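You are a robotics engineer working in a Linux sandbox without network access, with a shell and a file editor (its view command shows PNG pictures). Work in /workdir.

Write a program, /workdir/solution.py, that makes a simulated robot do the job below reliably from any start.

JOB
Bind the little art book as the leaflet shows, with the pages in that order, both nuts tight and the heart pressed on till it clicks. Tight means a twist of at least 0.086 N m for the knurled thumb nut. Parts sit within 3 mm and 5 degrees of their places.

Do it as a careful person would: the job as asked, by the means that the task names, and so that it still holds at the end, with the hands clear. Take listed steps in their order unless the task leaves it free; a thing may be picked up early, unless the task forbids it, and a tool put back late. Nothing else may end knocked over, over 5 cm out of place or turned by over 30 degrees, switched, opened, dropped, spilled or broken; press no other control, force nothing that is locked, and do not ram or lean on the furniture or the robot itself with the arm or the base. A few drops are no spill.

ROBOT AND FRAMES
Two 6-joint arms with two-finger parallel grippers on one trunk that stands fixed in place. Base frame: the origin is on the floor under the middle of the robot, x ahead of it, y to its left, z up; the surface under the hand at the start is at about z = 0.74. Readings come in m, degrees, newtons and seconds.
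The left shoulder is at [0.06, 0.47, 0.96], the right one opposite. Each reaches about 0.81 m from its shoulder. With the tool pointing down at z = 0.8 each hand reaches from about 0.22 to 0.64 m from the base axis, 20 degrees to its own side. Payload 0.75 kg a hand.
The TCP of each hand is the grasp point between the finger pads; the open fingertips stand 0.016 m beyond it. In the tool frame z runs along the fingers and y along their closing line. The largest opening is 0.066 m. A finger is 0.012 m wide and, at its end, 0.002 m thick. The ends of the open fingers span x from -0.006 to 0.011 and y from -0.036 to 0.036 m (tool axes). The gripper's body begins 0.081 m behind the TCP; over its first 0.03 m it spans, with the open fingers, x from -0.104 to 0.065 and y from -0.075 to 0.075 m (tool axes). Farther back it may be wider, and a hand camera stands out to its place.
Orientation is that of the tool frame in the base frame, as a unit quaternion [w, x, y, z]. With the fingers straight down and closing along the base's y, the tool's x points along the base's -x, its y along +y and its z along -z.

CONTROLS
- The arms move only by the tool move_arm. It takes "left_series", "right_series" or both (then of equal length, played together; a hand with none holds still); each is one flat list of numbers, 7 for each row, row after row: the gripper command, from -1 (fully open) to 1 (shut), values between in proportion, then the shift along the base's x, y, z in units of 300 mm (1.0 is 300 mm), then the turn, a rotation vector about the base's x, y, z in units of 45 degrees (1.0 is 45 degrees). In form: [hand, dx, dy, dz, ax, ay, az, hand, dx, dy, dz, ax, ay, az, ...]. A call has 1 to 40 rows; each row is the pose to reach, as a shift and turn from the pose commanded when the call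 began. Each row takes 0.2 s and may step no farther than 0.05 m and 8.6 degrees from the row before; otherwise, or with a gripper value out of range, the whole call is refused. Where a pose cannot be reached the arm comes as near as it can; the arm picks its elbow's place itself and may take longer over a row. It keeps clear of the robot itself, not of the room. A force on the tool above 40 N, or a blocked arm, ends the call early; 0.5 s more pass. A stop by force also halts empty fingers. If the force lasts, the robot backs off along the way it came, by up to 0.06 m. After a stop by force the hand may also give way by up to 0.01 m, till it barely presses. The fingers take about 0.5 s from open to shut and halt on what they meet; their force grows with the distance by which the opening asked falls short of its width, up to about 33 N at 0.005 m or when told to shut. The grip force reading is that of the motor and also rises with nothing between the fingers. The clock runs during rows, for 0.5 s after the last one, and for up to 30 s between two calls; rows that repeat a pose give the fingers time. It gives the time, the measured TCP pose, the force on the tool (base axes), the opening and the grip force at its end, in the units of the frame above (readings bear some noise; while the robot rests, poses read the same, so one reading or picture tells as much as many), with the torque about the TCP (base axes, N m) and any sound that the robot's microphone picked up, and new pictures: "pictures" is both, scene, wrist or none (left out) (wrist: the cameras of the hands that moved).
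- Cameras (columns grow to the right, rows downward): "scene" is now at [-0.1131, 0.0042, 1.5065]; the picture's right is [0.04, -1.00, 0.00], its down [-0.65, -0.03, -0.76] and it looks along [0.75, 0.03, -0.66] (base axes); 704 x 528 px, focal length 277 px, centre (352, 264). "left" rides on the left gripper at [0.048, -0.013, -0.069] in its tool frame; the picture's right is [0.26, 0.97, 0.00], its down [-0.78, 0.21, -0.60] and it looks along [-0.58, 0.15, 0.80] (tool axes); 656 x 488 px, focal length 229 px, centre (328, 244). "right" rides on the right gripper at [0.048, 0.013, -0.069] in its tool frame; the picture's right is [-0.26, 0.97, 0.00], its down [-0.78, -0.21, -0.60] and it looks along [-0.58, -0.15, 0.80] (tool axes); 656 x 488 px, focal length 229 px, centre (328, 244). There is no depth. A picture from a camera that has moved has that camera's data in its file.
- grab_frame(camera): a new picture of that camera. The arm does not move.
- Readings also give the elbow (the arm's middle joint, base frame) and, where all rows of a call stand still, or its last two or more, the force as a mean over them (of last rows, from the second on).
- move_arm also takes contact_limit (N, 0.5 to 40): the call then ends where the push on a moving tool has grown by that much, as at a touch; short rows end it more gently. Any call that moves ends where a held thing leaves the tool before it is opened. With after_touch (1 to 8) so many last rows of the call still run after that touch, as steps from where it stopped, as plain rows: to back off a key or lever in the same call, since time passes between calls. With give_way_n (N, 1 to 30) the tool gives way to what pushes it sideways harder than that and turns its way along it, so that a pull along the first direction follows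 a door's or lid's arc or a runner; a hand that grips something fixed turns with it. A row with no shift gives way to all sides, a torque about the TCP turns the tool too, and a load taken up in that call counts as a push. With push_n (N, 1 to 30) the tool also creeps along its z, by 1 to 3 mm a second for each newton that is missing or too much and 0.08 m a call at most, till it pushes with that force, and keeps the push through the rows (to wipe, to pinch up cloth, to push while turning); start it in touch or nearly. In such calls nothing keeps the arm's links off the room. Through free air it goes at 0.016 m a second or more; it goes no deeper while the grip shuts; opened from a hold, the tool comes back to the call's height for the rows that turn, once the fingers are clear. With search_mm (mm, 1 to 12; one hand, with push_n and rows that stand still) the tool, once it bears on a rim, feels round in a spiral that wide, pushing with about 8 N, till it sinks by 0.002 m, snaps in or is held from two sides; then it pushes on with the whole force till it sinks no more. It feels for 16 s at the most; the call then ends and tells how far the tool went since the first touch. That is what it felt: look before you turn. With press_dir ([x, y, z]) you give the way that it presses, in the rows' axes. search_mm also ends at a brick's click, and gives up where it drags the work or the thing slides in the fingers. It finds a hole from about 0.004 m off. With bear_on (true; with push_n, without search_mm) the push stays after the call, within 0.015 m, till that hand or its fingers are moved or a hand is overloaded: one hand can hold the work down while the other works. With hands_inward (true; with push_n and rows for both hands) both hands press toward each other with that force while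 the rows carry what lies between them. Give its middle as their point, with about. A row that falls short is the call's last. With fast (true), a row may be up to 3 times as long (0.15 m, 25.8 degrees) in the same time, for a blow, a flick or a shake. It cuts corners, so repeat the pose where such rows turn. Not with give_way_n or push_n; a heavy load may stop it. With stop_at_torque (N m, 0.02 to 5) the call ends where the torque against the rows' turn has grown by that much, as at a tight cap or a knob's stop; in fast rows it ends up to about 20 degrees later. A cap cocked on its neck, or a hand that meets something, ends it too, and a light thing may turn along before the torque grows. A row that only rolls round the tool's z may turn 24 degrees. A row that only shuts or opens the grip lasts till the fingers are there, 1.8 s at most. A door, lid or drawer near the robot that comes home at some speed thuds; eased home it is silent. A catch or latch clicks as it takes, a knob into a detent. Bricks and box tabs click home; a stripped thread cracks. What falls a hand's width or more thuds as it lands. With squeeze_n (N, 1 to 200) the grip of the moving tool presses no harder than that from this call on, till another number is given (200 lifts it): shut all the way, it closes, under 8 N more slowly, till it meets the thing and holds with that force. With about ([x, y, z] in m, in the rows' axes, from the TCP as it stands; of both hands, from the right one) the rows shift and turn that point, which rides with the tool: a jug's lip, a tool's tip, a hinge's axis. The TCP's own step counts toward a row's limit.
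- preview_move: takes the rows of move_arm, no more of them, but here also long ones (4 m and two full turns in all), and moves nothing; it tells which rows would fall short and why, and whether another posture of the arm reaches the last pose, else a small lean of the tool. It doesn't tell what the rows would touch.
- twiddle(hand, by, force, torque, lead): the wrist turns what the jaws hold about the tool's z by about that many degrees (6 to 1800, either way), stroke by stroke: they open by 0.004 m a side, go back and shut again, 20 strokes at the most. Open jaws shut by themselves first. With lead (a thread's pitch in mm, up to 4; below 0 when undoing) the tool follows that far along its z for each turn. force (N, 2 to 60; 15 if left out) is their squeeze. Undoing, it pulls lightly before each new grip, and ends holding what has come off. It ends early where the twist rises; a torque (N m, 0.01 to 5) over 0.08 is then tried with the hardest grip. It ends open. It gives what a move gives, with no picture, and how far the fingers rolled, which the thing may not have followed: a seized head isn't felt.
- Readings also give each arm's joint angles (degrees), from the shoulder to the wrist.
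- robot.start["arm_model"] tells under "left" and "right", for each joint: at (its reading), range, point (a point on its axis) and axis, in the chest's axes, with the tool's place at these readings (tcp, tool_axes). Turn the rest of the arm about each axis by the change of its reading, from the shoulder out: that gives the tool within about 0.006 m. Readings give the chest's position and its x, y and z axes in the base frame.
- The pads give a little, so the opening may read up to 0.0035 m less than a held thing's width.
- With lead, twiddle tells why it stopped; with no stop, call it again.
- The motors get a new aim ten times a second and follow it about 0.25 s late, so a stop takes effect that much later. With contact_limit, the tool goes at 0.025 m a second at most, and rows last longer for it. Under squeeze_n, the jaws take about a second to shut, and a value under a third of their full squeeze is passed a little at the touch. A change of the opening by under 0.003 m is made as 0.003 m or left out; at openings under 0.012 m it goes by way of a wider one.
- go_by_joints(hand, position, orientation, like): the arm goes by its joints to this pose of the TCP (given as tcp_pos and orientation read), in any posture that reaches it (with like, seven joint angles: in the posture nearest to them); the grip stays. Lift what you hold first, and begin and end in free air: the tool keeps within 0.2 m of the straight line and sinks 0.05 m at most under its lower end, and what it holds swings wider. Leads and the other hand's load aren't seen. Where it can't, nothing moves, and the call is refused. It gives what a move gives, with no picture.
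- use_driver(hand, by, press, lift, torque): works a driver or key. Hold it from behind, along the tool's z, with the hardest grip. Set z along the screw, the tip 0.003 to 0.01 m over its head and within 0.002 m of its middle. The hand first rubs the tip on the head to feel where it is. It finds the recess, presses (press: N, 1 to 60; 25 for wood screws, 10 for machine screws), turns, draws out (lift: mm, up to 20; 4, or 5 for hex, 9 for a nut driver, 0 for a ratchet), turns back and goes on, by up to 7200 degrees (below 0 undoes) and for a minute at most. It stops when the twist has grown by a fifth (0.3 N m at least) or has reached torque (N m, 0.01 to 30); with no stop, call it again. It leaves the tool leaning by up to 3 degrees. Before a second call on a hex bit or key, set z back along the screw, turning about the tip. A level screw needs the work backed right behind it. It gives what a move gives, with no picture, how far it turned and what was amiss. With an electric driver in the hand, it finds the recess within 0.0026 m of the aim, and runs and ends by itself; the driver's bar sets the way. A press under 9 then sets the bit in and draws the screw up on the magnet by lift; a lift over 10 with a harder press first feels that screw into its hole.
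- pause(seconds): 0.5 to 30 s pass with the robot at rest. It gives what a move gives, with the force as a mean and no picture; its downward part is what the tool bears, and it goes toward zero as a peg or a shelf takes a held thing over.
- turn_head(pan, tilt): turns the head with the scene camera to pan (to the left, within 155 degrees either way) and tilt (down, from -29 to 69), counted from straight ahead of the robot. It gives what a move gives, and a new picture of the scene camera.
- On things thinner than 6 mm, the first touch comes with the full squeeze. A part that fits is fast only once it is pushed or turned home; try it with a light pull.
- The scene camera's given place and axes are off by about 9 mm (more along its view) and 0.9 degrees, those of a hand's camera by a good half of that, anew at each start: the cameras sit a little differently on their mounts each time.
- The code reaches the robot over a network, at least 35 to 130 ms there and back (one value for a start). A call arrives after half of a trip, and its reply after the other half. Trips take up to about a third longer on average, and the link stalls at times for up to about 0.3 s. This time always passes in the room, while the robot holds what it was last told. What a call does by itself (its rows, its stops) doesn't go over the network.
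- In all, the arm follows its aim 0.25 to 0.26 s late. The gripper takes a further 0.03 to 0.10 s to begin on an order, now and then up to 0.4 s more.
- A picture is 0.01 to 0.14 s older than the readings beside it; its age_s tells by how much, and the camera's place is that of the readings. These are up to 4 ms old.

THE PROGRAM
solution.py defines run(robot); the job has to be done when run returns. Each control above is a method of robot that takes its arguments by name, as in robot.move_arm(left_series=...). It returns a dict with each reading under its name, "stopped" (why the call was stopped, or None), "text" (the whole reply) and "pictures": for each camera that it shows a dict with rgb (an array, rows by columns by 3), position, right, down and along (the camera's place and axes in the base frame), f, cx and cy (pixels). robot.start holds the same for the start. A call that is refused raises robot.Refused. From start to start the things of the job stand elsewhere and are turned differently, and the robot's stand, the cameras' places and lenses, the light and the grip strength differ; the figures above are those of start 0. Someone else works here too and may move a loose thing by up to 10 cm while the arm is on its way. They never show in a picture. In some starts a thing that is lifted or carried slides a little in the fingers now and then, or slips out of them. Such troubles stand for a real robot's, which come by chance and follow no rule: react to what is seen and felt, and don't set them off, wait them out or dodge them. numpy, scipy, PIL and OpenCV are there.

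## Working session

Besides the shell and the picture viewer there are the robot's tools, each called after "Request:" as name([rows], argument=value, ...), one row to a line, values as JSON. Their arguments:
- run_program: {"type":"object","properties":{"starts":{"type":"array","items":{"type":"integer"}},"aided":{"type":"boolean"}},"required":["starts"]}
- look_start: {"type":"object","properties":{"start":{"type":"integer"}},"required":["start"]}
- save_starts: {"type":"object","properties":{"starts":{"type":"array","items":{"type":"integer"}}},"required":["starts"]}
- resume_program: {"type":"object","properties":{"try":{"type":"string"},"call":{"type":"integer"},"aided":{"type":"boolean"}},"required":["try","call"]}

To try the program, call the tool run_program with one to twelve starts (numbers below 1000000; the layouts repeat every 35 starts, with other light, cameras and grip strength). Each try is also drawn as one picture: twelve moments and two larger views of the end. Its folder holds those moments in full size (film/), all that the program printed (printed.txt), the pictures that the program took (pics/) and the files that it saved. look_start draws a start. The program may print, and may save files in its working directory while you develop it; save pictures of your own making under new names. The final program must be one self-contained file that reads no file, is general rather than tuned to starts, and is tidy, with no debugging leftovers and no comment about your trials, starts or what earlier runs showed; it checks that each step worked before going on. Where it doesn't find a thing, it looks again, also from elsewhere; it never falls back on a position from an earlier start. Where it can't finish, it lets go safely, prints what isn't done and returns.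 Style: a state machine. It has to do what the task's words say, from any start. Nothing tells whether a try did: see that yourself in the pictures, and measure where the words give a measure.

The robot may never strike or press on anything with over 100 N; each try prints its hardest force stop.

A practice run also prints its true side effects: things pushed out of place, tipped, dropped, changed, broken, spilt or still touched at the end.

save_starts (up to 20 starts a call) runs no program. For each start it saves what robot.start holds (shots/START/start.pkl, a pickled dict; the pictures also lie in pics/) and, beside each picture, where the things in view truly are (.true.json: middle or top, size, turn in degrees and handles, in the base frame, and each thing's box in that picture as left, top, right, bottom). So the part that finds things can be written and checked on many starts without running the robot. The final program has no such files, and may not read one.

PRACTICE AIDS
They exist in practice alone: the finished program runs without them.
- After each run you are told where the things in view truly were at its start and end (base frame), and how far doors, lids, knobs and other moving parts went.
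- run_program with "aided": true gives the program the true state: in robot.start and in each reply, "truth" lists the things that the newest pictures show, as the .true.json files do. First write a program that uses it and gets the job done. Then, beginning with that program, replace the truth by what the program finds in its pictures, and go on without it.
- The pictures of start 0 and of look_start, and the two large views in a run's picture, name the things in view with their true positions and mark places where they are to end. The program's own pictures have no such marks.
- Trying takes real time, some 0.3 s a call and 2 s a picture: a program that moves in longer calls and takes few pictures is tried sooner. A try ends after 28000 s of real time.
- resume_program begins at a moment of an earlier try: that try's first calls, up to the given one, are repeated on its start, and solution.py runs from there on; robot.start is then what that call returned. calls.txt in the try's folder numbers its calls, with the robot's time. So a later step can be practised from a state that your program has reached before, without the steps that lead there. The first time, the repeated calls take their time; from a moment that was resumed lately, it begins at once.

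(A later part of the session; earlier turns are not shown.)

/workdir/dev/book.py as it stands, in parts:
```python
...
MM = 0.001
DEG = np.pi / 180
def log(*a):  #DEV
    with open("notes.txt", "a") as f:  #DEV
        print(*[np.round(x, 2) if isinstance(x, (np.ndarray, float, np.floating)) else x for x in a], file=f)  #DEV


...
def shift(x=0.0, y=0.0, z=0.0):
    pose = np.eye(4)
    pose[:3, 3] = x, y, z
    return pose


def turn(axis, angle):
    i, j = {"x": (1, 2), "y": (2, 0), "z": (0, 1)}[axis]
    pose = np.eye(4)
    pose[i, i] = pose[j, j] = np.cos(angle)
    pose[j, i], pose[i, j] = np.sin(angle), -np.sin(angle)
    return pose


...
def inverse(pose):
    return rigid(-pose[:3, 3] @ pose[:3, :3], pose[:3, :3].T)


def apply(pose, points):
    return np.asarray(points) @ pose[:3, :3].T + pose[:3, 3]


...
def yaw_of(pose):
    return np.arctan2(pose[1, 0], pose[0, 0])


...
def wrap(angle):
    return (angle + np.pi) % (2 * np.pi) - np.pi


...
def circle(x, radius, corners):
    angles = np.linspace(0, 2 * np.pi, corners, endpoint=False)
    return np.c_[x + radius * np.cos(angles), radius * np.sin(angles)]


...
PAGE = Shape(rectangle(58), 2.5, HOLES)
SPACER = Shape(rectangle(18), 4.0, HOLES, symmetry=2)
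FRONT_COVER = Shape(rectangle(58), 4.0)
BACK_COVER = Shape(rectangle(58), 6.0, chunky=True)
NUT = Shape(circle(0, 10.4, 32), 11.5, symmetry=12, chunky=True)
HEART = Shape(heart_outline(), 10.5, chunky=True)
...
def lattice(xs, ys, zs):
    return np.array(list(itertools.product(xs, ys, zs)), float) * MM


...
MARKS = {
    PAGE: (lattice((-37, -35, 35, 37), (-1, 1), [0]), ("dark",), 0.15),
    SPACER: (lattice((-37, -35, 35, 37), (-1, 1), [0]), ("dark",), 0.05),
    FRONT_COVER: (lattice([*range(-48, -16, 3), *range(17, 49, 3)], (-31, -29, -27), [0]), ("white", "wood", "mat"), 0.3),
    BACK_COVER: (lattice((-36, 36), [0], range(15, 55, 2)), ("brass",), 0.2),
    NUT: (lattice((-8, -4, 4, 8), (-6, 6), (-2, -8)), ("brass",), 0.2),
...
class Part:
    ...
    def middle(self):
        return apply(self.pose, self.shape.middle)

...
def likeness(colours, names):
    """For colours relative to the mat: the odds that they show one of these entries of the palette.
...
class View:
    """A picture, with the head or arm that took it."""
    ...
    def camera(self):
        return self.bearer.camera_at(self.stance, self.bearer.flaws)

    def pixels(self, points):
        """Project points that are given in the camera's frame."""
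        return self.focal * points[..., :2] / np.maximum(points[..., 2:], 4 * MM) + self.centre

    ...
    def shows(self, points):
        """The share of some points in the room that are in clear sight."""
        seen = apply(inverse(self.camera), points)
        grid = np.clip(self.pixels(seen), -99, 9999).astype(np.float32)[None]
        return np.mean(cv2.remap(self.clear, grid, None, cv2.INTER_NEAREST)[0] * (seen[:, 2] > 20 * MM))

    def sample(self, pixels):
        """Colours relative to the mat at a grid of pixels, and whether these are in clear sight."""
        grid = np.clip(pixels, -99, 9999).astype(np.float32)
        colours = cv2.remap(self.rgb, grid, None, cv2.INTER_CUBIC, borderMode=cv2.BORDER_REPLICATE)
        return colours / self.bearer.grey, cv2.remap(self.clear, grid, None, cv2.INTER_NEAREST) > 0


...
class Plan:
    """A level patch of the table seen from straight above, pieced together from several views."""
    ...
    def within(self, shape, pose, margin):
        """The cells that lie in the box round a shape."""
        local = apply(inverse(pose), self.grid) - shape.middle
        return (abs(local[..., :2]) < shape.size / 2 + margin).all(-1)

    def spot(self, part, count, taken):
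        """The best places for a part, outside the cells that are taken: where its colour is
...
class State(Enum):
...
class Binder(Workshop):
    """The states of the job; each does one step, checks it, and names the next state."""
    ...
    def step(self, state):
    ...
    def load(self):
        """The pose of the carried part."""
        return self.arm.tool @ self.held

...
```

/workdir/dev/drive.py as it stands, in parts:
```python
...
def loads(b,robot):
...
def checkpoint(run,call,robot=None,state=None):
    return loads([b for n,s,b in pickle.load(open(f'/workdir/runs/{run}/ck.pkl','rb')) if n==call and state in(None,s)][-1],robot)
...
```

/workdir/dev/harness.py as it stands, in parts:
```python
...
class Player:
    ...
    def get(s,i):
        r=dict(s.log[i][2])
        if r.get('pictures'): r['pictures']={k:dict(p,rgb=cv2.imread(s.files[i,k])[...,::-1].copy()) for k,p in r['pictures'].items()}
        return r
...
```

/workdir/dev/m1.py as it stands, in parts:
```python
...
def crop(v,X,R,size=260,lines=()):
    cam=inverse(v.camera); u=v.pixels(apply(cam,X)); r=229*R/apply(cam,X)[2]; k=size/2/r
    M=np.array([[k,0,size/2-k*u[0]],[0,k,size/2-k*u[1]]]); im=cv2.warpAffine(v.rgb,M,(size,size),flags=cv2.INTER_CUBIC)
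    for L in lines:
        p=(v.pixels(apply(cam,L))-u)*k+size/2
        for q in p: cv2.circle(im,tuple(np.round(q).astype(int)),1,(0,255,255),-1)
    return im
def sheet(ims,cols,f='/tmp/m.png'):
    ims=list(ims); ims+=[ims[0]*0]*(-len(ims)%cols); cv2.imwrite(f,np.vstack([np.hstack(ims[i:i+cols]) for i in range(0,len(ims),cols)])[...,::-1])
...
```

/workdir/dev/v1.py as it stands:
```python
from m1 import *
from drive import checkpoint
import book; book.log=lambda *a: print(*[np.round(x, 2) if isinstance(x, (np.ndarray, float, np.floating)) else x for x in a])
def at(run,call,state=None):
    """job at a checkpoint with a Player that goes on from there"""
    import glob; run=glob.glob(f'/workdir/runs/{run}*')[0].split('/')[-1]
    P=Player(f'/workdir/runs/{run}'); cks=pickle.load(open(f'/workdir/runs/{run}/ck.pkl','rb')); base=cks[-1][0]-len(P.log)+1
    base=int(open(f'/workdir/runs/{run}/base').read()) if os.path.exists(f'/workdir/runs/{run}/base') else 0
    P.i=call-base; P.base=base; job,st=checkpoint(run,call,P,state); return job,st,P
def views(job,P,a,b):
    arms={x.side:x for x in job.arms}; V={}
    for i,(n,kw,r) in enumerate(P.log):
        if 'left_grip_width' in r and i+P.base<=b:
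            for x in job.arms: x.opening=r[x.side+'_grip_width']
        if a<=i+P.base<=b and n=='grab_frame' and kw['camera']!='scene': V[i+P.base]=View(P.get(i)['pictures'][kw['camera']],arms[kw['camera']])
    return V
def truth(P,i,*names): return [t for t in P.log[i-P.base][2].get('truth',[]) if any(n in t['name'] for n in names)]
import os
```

```bash
cd /workdir && for s in 0 1 4 7 11 14 15 17; do echo == $s; awk '/^lost/{exit} /calibrated/{p=1} p' runs/036_start$s/notes.txt | grep examine | cut -c12-120; done; cd dev; cat > q2.py <<'E'
from v1 import *
ims=[]
job,st,P=at('036_start4',78,None) if 0 else (None,)*3
for run,a,b,X in('036_start4',0,80,[.36,-.06,.745]),('036_start14',932,944,[.336,.238,.754]):
    cks=pickle.load(open(f'/workdir/runs/{run}/ck.pkl','rb')); n=[c[0] for c in cks if c[0]>=b-3][0]
    job,st,P=at(run,n); V=views(job,P,a,b); X=np.array(X)
    V=sorted((v for v in V.values() if v.shows(X[None])),key=lambda v:np.linalg.norm(v.camera[:3,3]-X))[:3]
    ims+=[crop(v,job.front.middle,.09,400,[apply(job.front.pose,FRONT_COVER.points)]) for v in V]; ims+=[ims[0]*0]*(-len(ims)%3)
sheet(ims,3)
E
python3 q2.py
```

```text
== 0
back cover 6 345 0.82 3.53 [643.38 188.68 751.75] [ -1.71   0.47 -94.02]
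front cover 6 193 0.62 2.84 [649.13 -70.66 756.56] [  0.97   0.44 -88.05]
nut 6 159 0.9 3.89 [524.92 175.02 757.53] [ 3.53 -0.85 17.16]
nut 6 138 0.81 3.57 [452.41  33.43 757.79] [ 0.06 -0.81 -0.  ]
heart 6 112 0.66 3.05 [396.35  66.49 757.38] [ -0.66   0.48 172.38]
== 1
back cover 6 316 0.77 1.14 [521.93  90.26 751.59] [   0.62   -1.43 -169.96]
front cover 6 187 0.57 2.9 [534.41 -59.37 756.52] [  1.56   0.98 -87.84]
nut 6 130 0.71 3.92 [535.25 229.99 756.84] [-0.44  9.13 -0.03]
nut 6 29 0.16 0.02 [ 555.09 -158.74  758.31] [ 1.65 11.8   0.17]
nut 6 66 0.34 0.02 [ 557.78 -248.12  756.92] [-1.46  2.8  -0.04]
nut 6 113 0.59 2.87 [349.22 158.84 756.94] [-6.46  5.47 16.88]
heart 6 132 0.71 3.2 [401.17 190.83 756.97] [ 1.91 -1.36 79.88]
== 4
back cover 6 335 0.92 3.08 [350.06 327.38 751.47] [  -0.94    0.12 -169.16]
front cover 6 102 0.26 1.66 [510.4   64.97 754.52] [  -0.21    2.26 -179.39]
front cover 6 187 0.46 2.69 [326.25 -52.46 753.09] [ -1.57   0.63 -89.91]
front cover 6 111 0.35 2.89 [558.86 -53.18 753.61] [  4.51   3.23 -87.18]
front cover 6 74 0.22 1.41 [509.65 120.11 757.01] [  -0.06   -0.2  -179.52]
front cover 6 111 0.3 2.09 [455.83 643.1  755.88] [ 3.02 -2.4  89.51]
front cover 6 186 0.53 2.22 [359.75 -63.26 741.59] [-4.17  0.38  0.19]
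nut 6 163 0.91 3.97 [593.   263.5  757.98] [-1.39  1.05 -0.01]
nut 6 143 0.77 3.75 [499.22 456.27 757.18] [ 1.13  2.21 17.21]
heart 6 137 0.75 3.3 [541.32 385.43 756.75] [   1.09    0.27 -179.38]
== 7
back cover 6 305 0.82 2.79 [395.71 267.68 751.24] [  0.31   0.65 -82.21]
front cover 6 283 0.71 2.77 [498.77  67.88 756.64] [  1.72   0.18 -91.56]
nut 6 122 0.66 4.05 [513.7  379.45 755.44] [1.65 7.19 0.1 ]
nut 6 161 0.84 3.34 [449.94 222.99 757.35] [-4.67  3.78 17.04]
heart 6 125 0.69 3.15 [350.32 161.97 757.47] [-0.65  0.66 43.68]
== 11
back cover 6 330 0.82 3.64 [534.67 178.98 752.01] [ 1.05  0.72 13.48]
front cover 6 186 0.48 2.62 [ 275.59 -280.69  756.89] [ -0.5    0.55 -90.73]
front cover 6 152 0.56 2.8 [ 507.32 -120.49  756.72] [  1.46   0.56 -90.1 ]
nut 6 140 0.73 3.73 [521.63  22.26 756.66] [1.01 9.15 0.08]
nut 6 140 0.92 3.78 [320.37 125.   757.65] [ 0.58 -0.91 17.18]
heart 6 110 0.68 2.58 [561.76 282.99 755.17] [-20.81  12.39 -61.26]
== 14
back cover 6 365 0.93 3.72 [434.08  67.18 751.89] [  0.48  -0.44 142.05]
front cover 6 230 0.71 2.83 [566.16 -86.01 756.68] [  0.91   0.42 -90.2 ]
nut 6 158 0.85 3.6 [574.53 176.2  757.16] [1.08 7.88 0.08]
nut 6 159 0.83 3.12 [304.27 102.59 757.29] [ 0.5  -0.09 17.19]
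heart 6 113 0.73 3.12 [565.41  93.31 756.92] [  2.01   0.66 -18.75]
== 15
back cover 6 314 0.78 2.19 [518.15 184.27 752.2 ] [  0.65  -1.28 175.06]
front cover 6 273 0.67 2.77 [493.86 -29.64 756.84] [  2.27   0.37 -92.77]
nut 6 152 0.8 4.0 [477.2  320.11 757.27] [-1.33  5.95 -0.07]
nut 6 122 0.64 3.18 [297.68 167.59 757.55] [ 3.88 -2.63 17.1 ]
heart 6 78 0.42 1.95 [206.4   52.41 753.91] [  -0.95   18.83 -172.83]
== 17
back cover 6 256 0.67 3.24 [569.52 329.71 750.88] [  -0.8    -1.69 -172.16]
front cover 6 204 0.61 2.92 [556.9   63.86 756.85] [  0.69   0.15 -90.81]
nut 6 141 0.82 3.6 [576.82 236.02 757.2 ] [-1.28  3.75 17.15]
nut 6 133 0.73 3.44 [280.69 350.11 757.03] [-2.5   2.06 -0.04]
heart 6 99 0.56 3.17 [294.15 276.71 757.  ] [  -3.73    0.15 -142.67]
```

View /tmp/m.png

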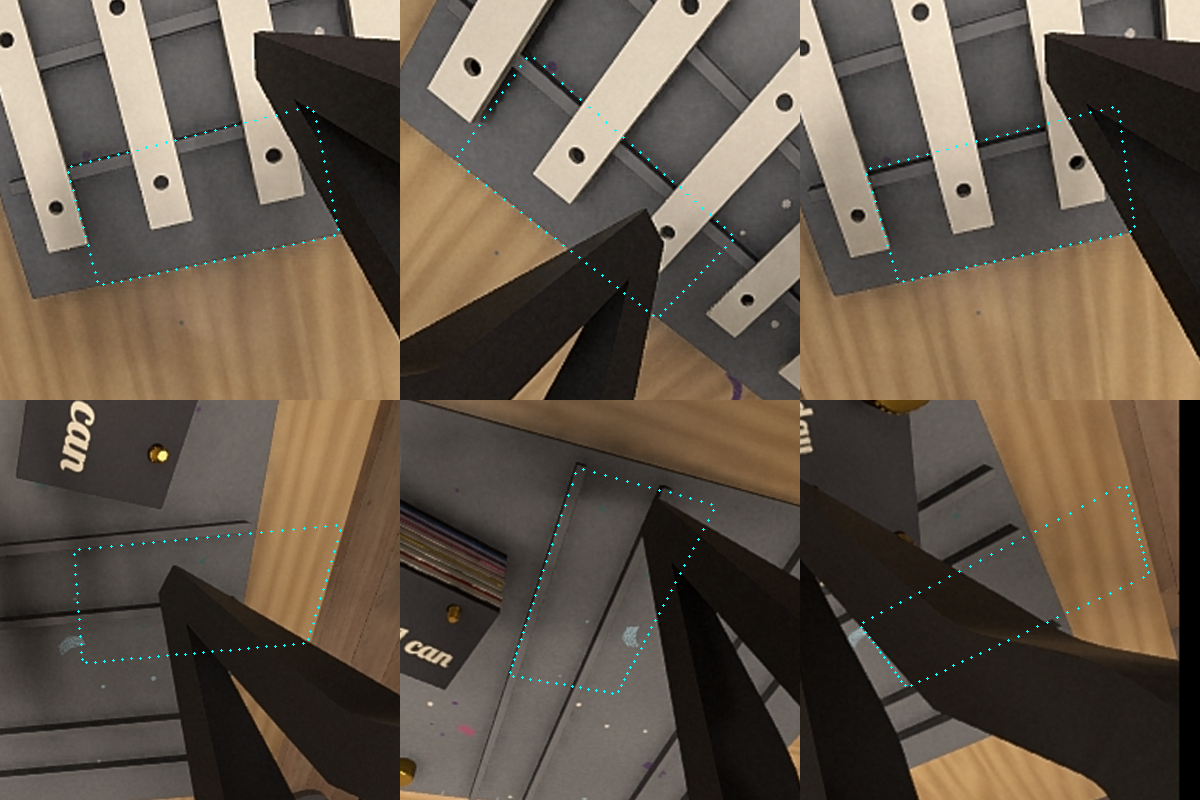

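```bash
cd /workdir/dev; cat > q3.py <<'E'
from v1 import *
import book; book.log=lambda *a:None
ims=[]; keep={}
for s in 0,1,4,7,11,14,15,17:
    run=f'036_start{s}'; cks=pickle.load(open(f'/workdir/runs/{run}/ck.pkl','rb')); n=cks[0][0]
    P=Player(f'/workdir/runs/{run}'); P.base=0; job,st=checkpoint(run,n,P); V=list(views(job,P,0,n).values())
    i=[k for k,x in enumerate(P.log) if x[0]=='turn_head'][0]; V.append(View(P.get(i)['pictures']['scene'],job.head))
    T={t['name']+str(k):t for k,t in enumerate(P.log[0][2]['truth'])}; f=[t for t in T.values() if 'front' in t['name']][0]; c=np.array(f['centre'])
    plan=Plan(V,c-[.08,.09,0],c+[.08,.25,0],.756,.001)
    L=likeness(plan.colours,('dark',))
    ims+=[np.vstack([np.clip(plan.colours*110,0,255).astype(np.uint8)[:340,:160],np.clip(np.dstack([L]*3)*120+60,0,255).astype(np.uint8)[:340,:160]])]
sheet(ims,8)
E
python3 q3.py
```

```text
(no output)
```

View /tmp/m.png

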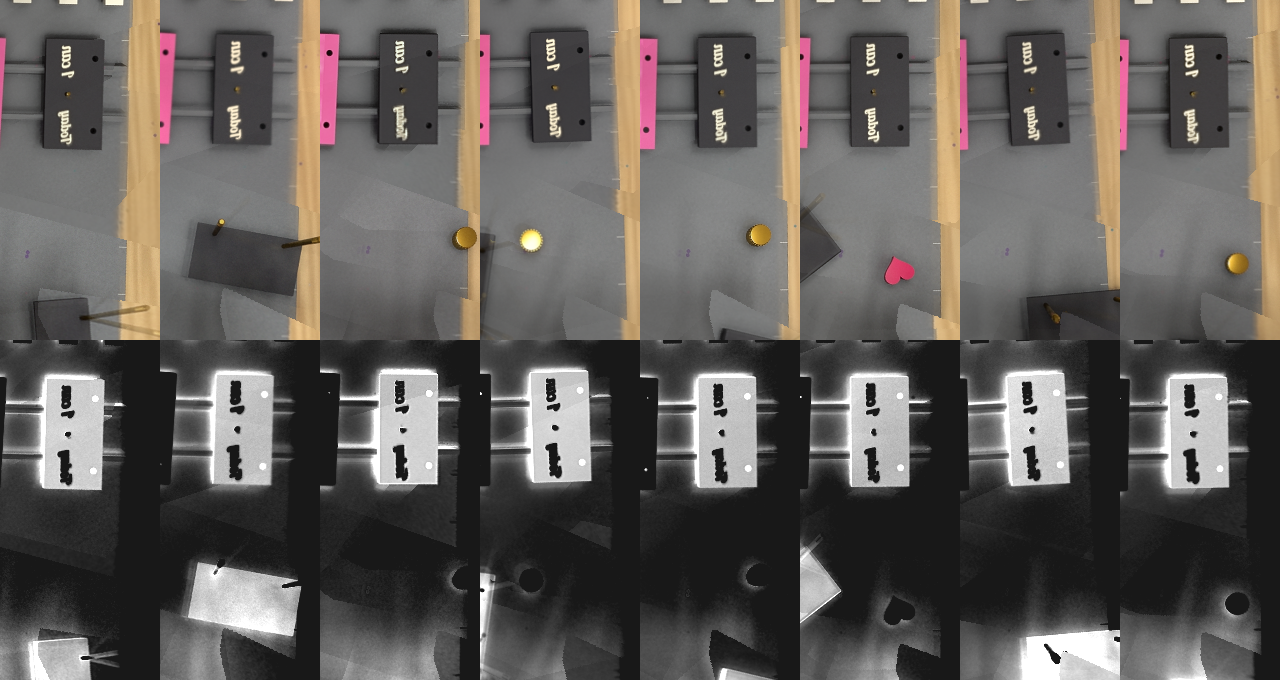

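```bash
cd /workdir && mkdir -p old/src_036 && cp src/*.py old/src_036/
cd dev; cat > q4.py <<'E'
from v1 import *
import book; book.log=lambda *a:None
old=book.likeness
def pal(colours,names):
    return old(colours,names+('zz',))
for s in 0,1,4,7,11,14,15,17:
    run=f'036_start{s}'; cks=pickle.load(open(f'/workdir/runs/{run}/ck.pkl','rb')); n=cks[0][0]
    P=Player(f'/workdir/runs/{run}'); P.base=0; job,st=checkpoint(run,n,P); V=list(views(job,P,0,n).values())
    i=[k for k,x in enumerate(P.log) if x[0]=='turn_head'][0]; S=View(P.get(i)['pictures']['scene'],job.head)
    T=P.log[0][2]['truth']; low,high=np.min([p.middle for p in job.pages],0),np.max([p.middle for p in job.pages],0); patch=low[:2]-(.12,.3),high[:2]+(.17,.15)
    off=np.mean([p.middle[:2] for p in job.pages],0)-np.mean([t['centre'][:2] for t in T if 'page' in t['name']],0)
    plan=Plan(V+[S],*patch,.756,.002); line=f'{s:3d}'
    for part,key in (job.spacers[0],'spacer'),(job.back,'back'),(job.front,'front'):
        taken=plan.grid[...,0]<.19
        for p in job.pages: taken|=plan.within(p.shape,p.pose,.001)
        for f in old,pal:
            book.likeness=f; C=plan.spot(part,12,taken); tr=[];fa=[]
            for k,(sc,pose) in enumerate(C):
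                m=apply(pose,part.shape.middle)[:2]-off
                ok=any(key in t['name'] and np.linalg.norm(m-t['centre'][:2])<.012 and abs(wrap(2*(yaw_of(pose)-t['yaw']*DEG)))<.4 for t in T)
                cover=key!='spacer' and any('cover' in t['name'] and np.linalg.norm(m-t['centre'][:2])<.012 for t in T)
                if ok: tr.append(sc)
                elif not cover: fa.append(sc)
            line+=f' | {key} {len(tr)} {min(tr,default=0):.2f} {max(fa):.2f}'
    book.likeness=old; print(line)
E
python3 q4.py
```

```text
  0 | spacer 7 0.79 0.75 | spacer 7 0.69 0.53 | back 1 0.84 0.55 | back 1 0.35 0.26 | front 1 0.73 0.55 | front 1 0.46 0.26
  1 | spacer 7 0.74 0.54 | spacer 7 0.65 0.43 | back 1 0.77 0.61 | back 1 0.46 0.27 | front 1 0.69 0.61 | front 1 0.38 0.27
  4 | spacer 7 0.78 0.53 | spacer 7 0.67 0.40 | back 1 0.69 0.67 | back 1 0.34 0.30 | front 0 0.00 0.67 | front 1 0.52 0.30
  7 | spacer 7 0.76 0.55 | spacer 7 0.64 0.40 | back 1 0.78 0.69 | back 1 0.39 0.33 | front 1 0.69 0.69 | front 1 0.44 0.33
 11 | spacer 7 0.80 0.43 | spacer 7 0.55 0.38 | back 1 0.65 0.85 | back 0 0.00 0.46 | front 1 0.71 0.85 | front 1 0.47 0.46
 14 | spacer 7 0.82 0.57 | spacer 7 0.70 0.46 | back 1 0.76 0.58 | back 1 0.52 0.27 | front 1 0.76 0.58 | front 1 0.45 0.27
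 15 | spacer 7 0.70 0.45 | spacer 7 0.55 0.38 | back 1 0.98 0.70 | back 1 0.31 0.37 | front 1 0.75 0.70 | front 1 0.43 0.37
 17 | spacer 7 0.77 0.63 | spacer 7 0.69 0.48 | back 1 0.72 0.78 | back 1 0.31 0.25 | front 1 0.64 0.78 | front 1 0.46 0.25
```

```bash
cd /workdir/dev; sed -i 's/for f in old,pal:/for f in (lambda c,n:(np.clip(old(c,n),0,1)+pal(c,n))\/2),(lambda c,n:np.clip(old(c,n),0,1)):/' q4.py; python3 q4.py
```

```text
  0 | spacer 7 0.57 0.46 | spacer 7 0.45 0.38 | back 1 0.43 0.29 | back 1 0.50 0.34 | front 1 0.44 0.29 | front 1 0.44 0.34
  1 | spacer 7 0.53 0.36 | spacer 7 0.42 0.30 | back 1 0.51 0.33 | back 1 0.56 0.40 | front 1 0.40 0.33 | front 1 0.42 0.40
  4 | spacer 7 0.55 0.34 | spacer 7 0.43 0.28 | back 1 0.35 0.36 | back 1 0.36 0.42 | front 1 0.45 0.36 | front 1 0.43 0.42
  7 | spacer 7 0.52 0.35 | spacer 7 0.41 0.31 | back 1 0.42 0.40 | back 1 0.45 0.47 | front 1 0.41 0.40 | front 1 0.42 0.47
 11 | spacer 7 0.44 0.34 | spacer 7 0.33 0.29 | back 0 0.00 0.52 | back 1 0.45 0.59 | front 1 0.44 0.52 | front 1 0.47 0.59
 14 | spacer 7 0.58 0.39 | spacer 7 0.46 0.33 | back 1 0.55 0.31 | back 1 0.57 0.37 | front 1 0.50 0.31 | front 1 0.56 0.37
 15 | spacer 7 0.45 0.31 | spacer 7 0.35 0.25 | back 1 0.38 0.43 | back 1 0.45 0.49 | front 1 0.43 0.43 | front 1 0.44 0.49
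 17 | spacer 7 0.58 0.41 | spacer 7 0.48 0.34 | back 0 0.00 0.35 | back 0 0.00 0.40 | front 1 0.41 0.35 | front 1 0.42 0.40
```

```bash
cd /workdir/dev; cat > q5.py <<'E'
from v1 import *
import book,glob,sys; book.log=lambda *a:None
from harness import End
from drive import loads
def colours_at(views,pose,points):
    S=[v.sample(v.pixels(apply(inverse(v.camera)@pose,points))[None]) for v in views]
    return np.concatenate([c[k] for c,k in S])
def pal(c,n): return book.likeness(c,n+('zz',)).mean() if len(c) else np.nan
def ring(x,r): return np.c_[circle(x,r,8),np.zeros(8)]*MM
TITLE=lattice([*range(-48,-16,2),*range(17,49,2)],(-31,-29,-27),[0]); PLAIN=lattice(range(-48,49,8),(-43,-14,-8),[0])
def tests(V,part,pose):
    sh=part.shape
    if sh in(PAGE,SPACER):
        r=[]
        for x in -36,36:
            a,b=colours_at(V,pose,ring(x,1.3)),colours_at(V,pose,ring(x,5.5))
            r.append(np.linalg.norm(np.log(a+.15)-np.median(np.log(b+.15),0),axis=1).mean() if len(a) and len(b) else np.nan)
        return [np.nanmin(r),pal(colours_at(V,pose,np.r_[ring(-36,5.5),ring(36,5.5),ring(0,5.5)]),part.colours)]
    if sh is FRONT_COVER:
        t,p=colours_at(V,pose,TITLE),colours_at(V,pose,PLAIN)
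        return [pal(t,('white','wood')),pal(t,('dark',)),pal(p,('dark',)),pal(p,('dark','black'))]
    if sh is BACK_COVER:
        p=colours_at(V,pose,PLAIN); return [pal(colours_at(V,pose,MARKS[sh][0]),('brass',)),pal(p,('dark',)),pal(p,('dark','black'))]
    return [pal(colours_at(V,pose,MARKS[sh][0]),MARKS[sh][1])]
rows=[]; ofit=book.fit; oex=book.examine; last=[]
def fit2(views,part,*a):
    r=ofit(views,part,*a); last[:]=[views,r]; return r
def ex(views,part,guess):
    last.clear(); res=oex(views,part,guess)
    if last:
        V,(pose,count,share)=last
        if share>.35 and count>=12:
            m=apply(pose,part.shape.middle); key=part.name.split()[-1] if 'cover' not in part.name else part.name
            T=[t for k in range(max(0,P.i-14 if st!='SURVEY' else 0),P.i+1) for t in P.log[k][2].get('truth',[]) if key in t['name']]
            ok=any(np.linalg.norm(m[:2]-off-t['centre'][:2])<.007 and (part.shape in(NUT,HEART) or abs(wrap(2*(yaw_of(pose)-t['yaw']*DEG)))<.15) for t in T)
            flip=pose@shift(*part.shape.middle)@turn('z',np.pi)@shift(*-part.shape.middle)
            rows.append((name,P.i,st,part.name,ok,part.on_posts,len(V),count,share,tests(V,part,pose),tests(V,part,flip),m))
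    return res
book.fit=fit2; book.examine=ex
import warnings; warnings.simplefilter('ignore')
for s in sys.argv[2:]:
    name=f'036_start{s}'; run='/workdir/runs/'+name; cks=pickle.load(open(run+'/ck.pkl','rb')); P=Player(run)
    job,_=loads(cks[0][2],P); T=P.log[0][2]['truth']
    off=np.mean([p.middle[:2] for p in job.pages],0)-np.mean([t['centre'][:2] for t in T if 'page' in t['name']],0)
    st='SURVEY'; P.i=0; Binder(P).step(State.SURVEY); ns=0
    for n,st,b in cks:
        if st in('LOOK','LOCATE','SEARCH'):
            ns+=st=='SEARCH'
            if st=='SEARCH' and ns>3: continue
            P.i=n; job,state=loads(b,P)
            try: job.step(state)
            except End: pass
pickle.dump(rows,open(sys.argv[1],'wb'))
E
(timeout 570 python3 q5.py /tmp/q5a.pkl 0 1 4 7 & timeout 570 python3 q5.py /tmp/q5b.pkl 11 14 15 17; wait) 2>&1 | tail
```

```text
Not done: nut, nut, heart.
```

```bash
cd /workdir; wc -l src/*.py; ls dev
```

```text
   416 src/a_core.py
   131 src/b_parts.py
   313 src/c_vision.py
    45 src/d_room.py
   316 src/e_work.py
   232 src/f_plan.py
   595 src/g_job.py
  2048 total
__pycache__
a_.py
band.py
book.py
book_036.py
build.py
cal1.py
cal2.py
cal3.py
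cal4.py
cols.py
cols2.py
drive.py
ed.py
fing.pkl
fing.py
fing2.py
fing3.py
fitm.py
fitm2.py
harness.py
jlog.py
k1.py
kin.py
lib0.py
m1.py
m10.py
m11.py
m2.py
m3.py
m4.py
m5.py
m6.py
m7.py
m8.py
m9.py
meas1.py
mont.py
n1.py
n2.py
n3.py
n4.py
n5.py
n6.py
ortho0.py
p1.py
q1.py
q2.py
q3.py
q4.py
q5.py
reach.py
s1.py
s2.py
s3.py
s4.py
s5.py
s6.py
s7.py
s8.py
s9.py
show.sh
stand.py
t1.py
t2.py
trk.py
trk2.py
v1.py
vis0.py
```

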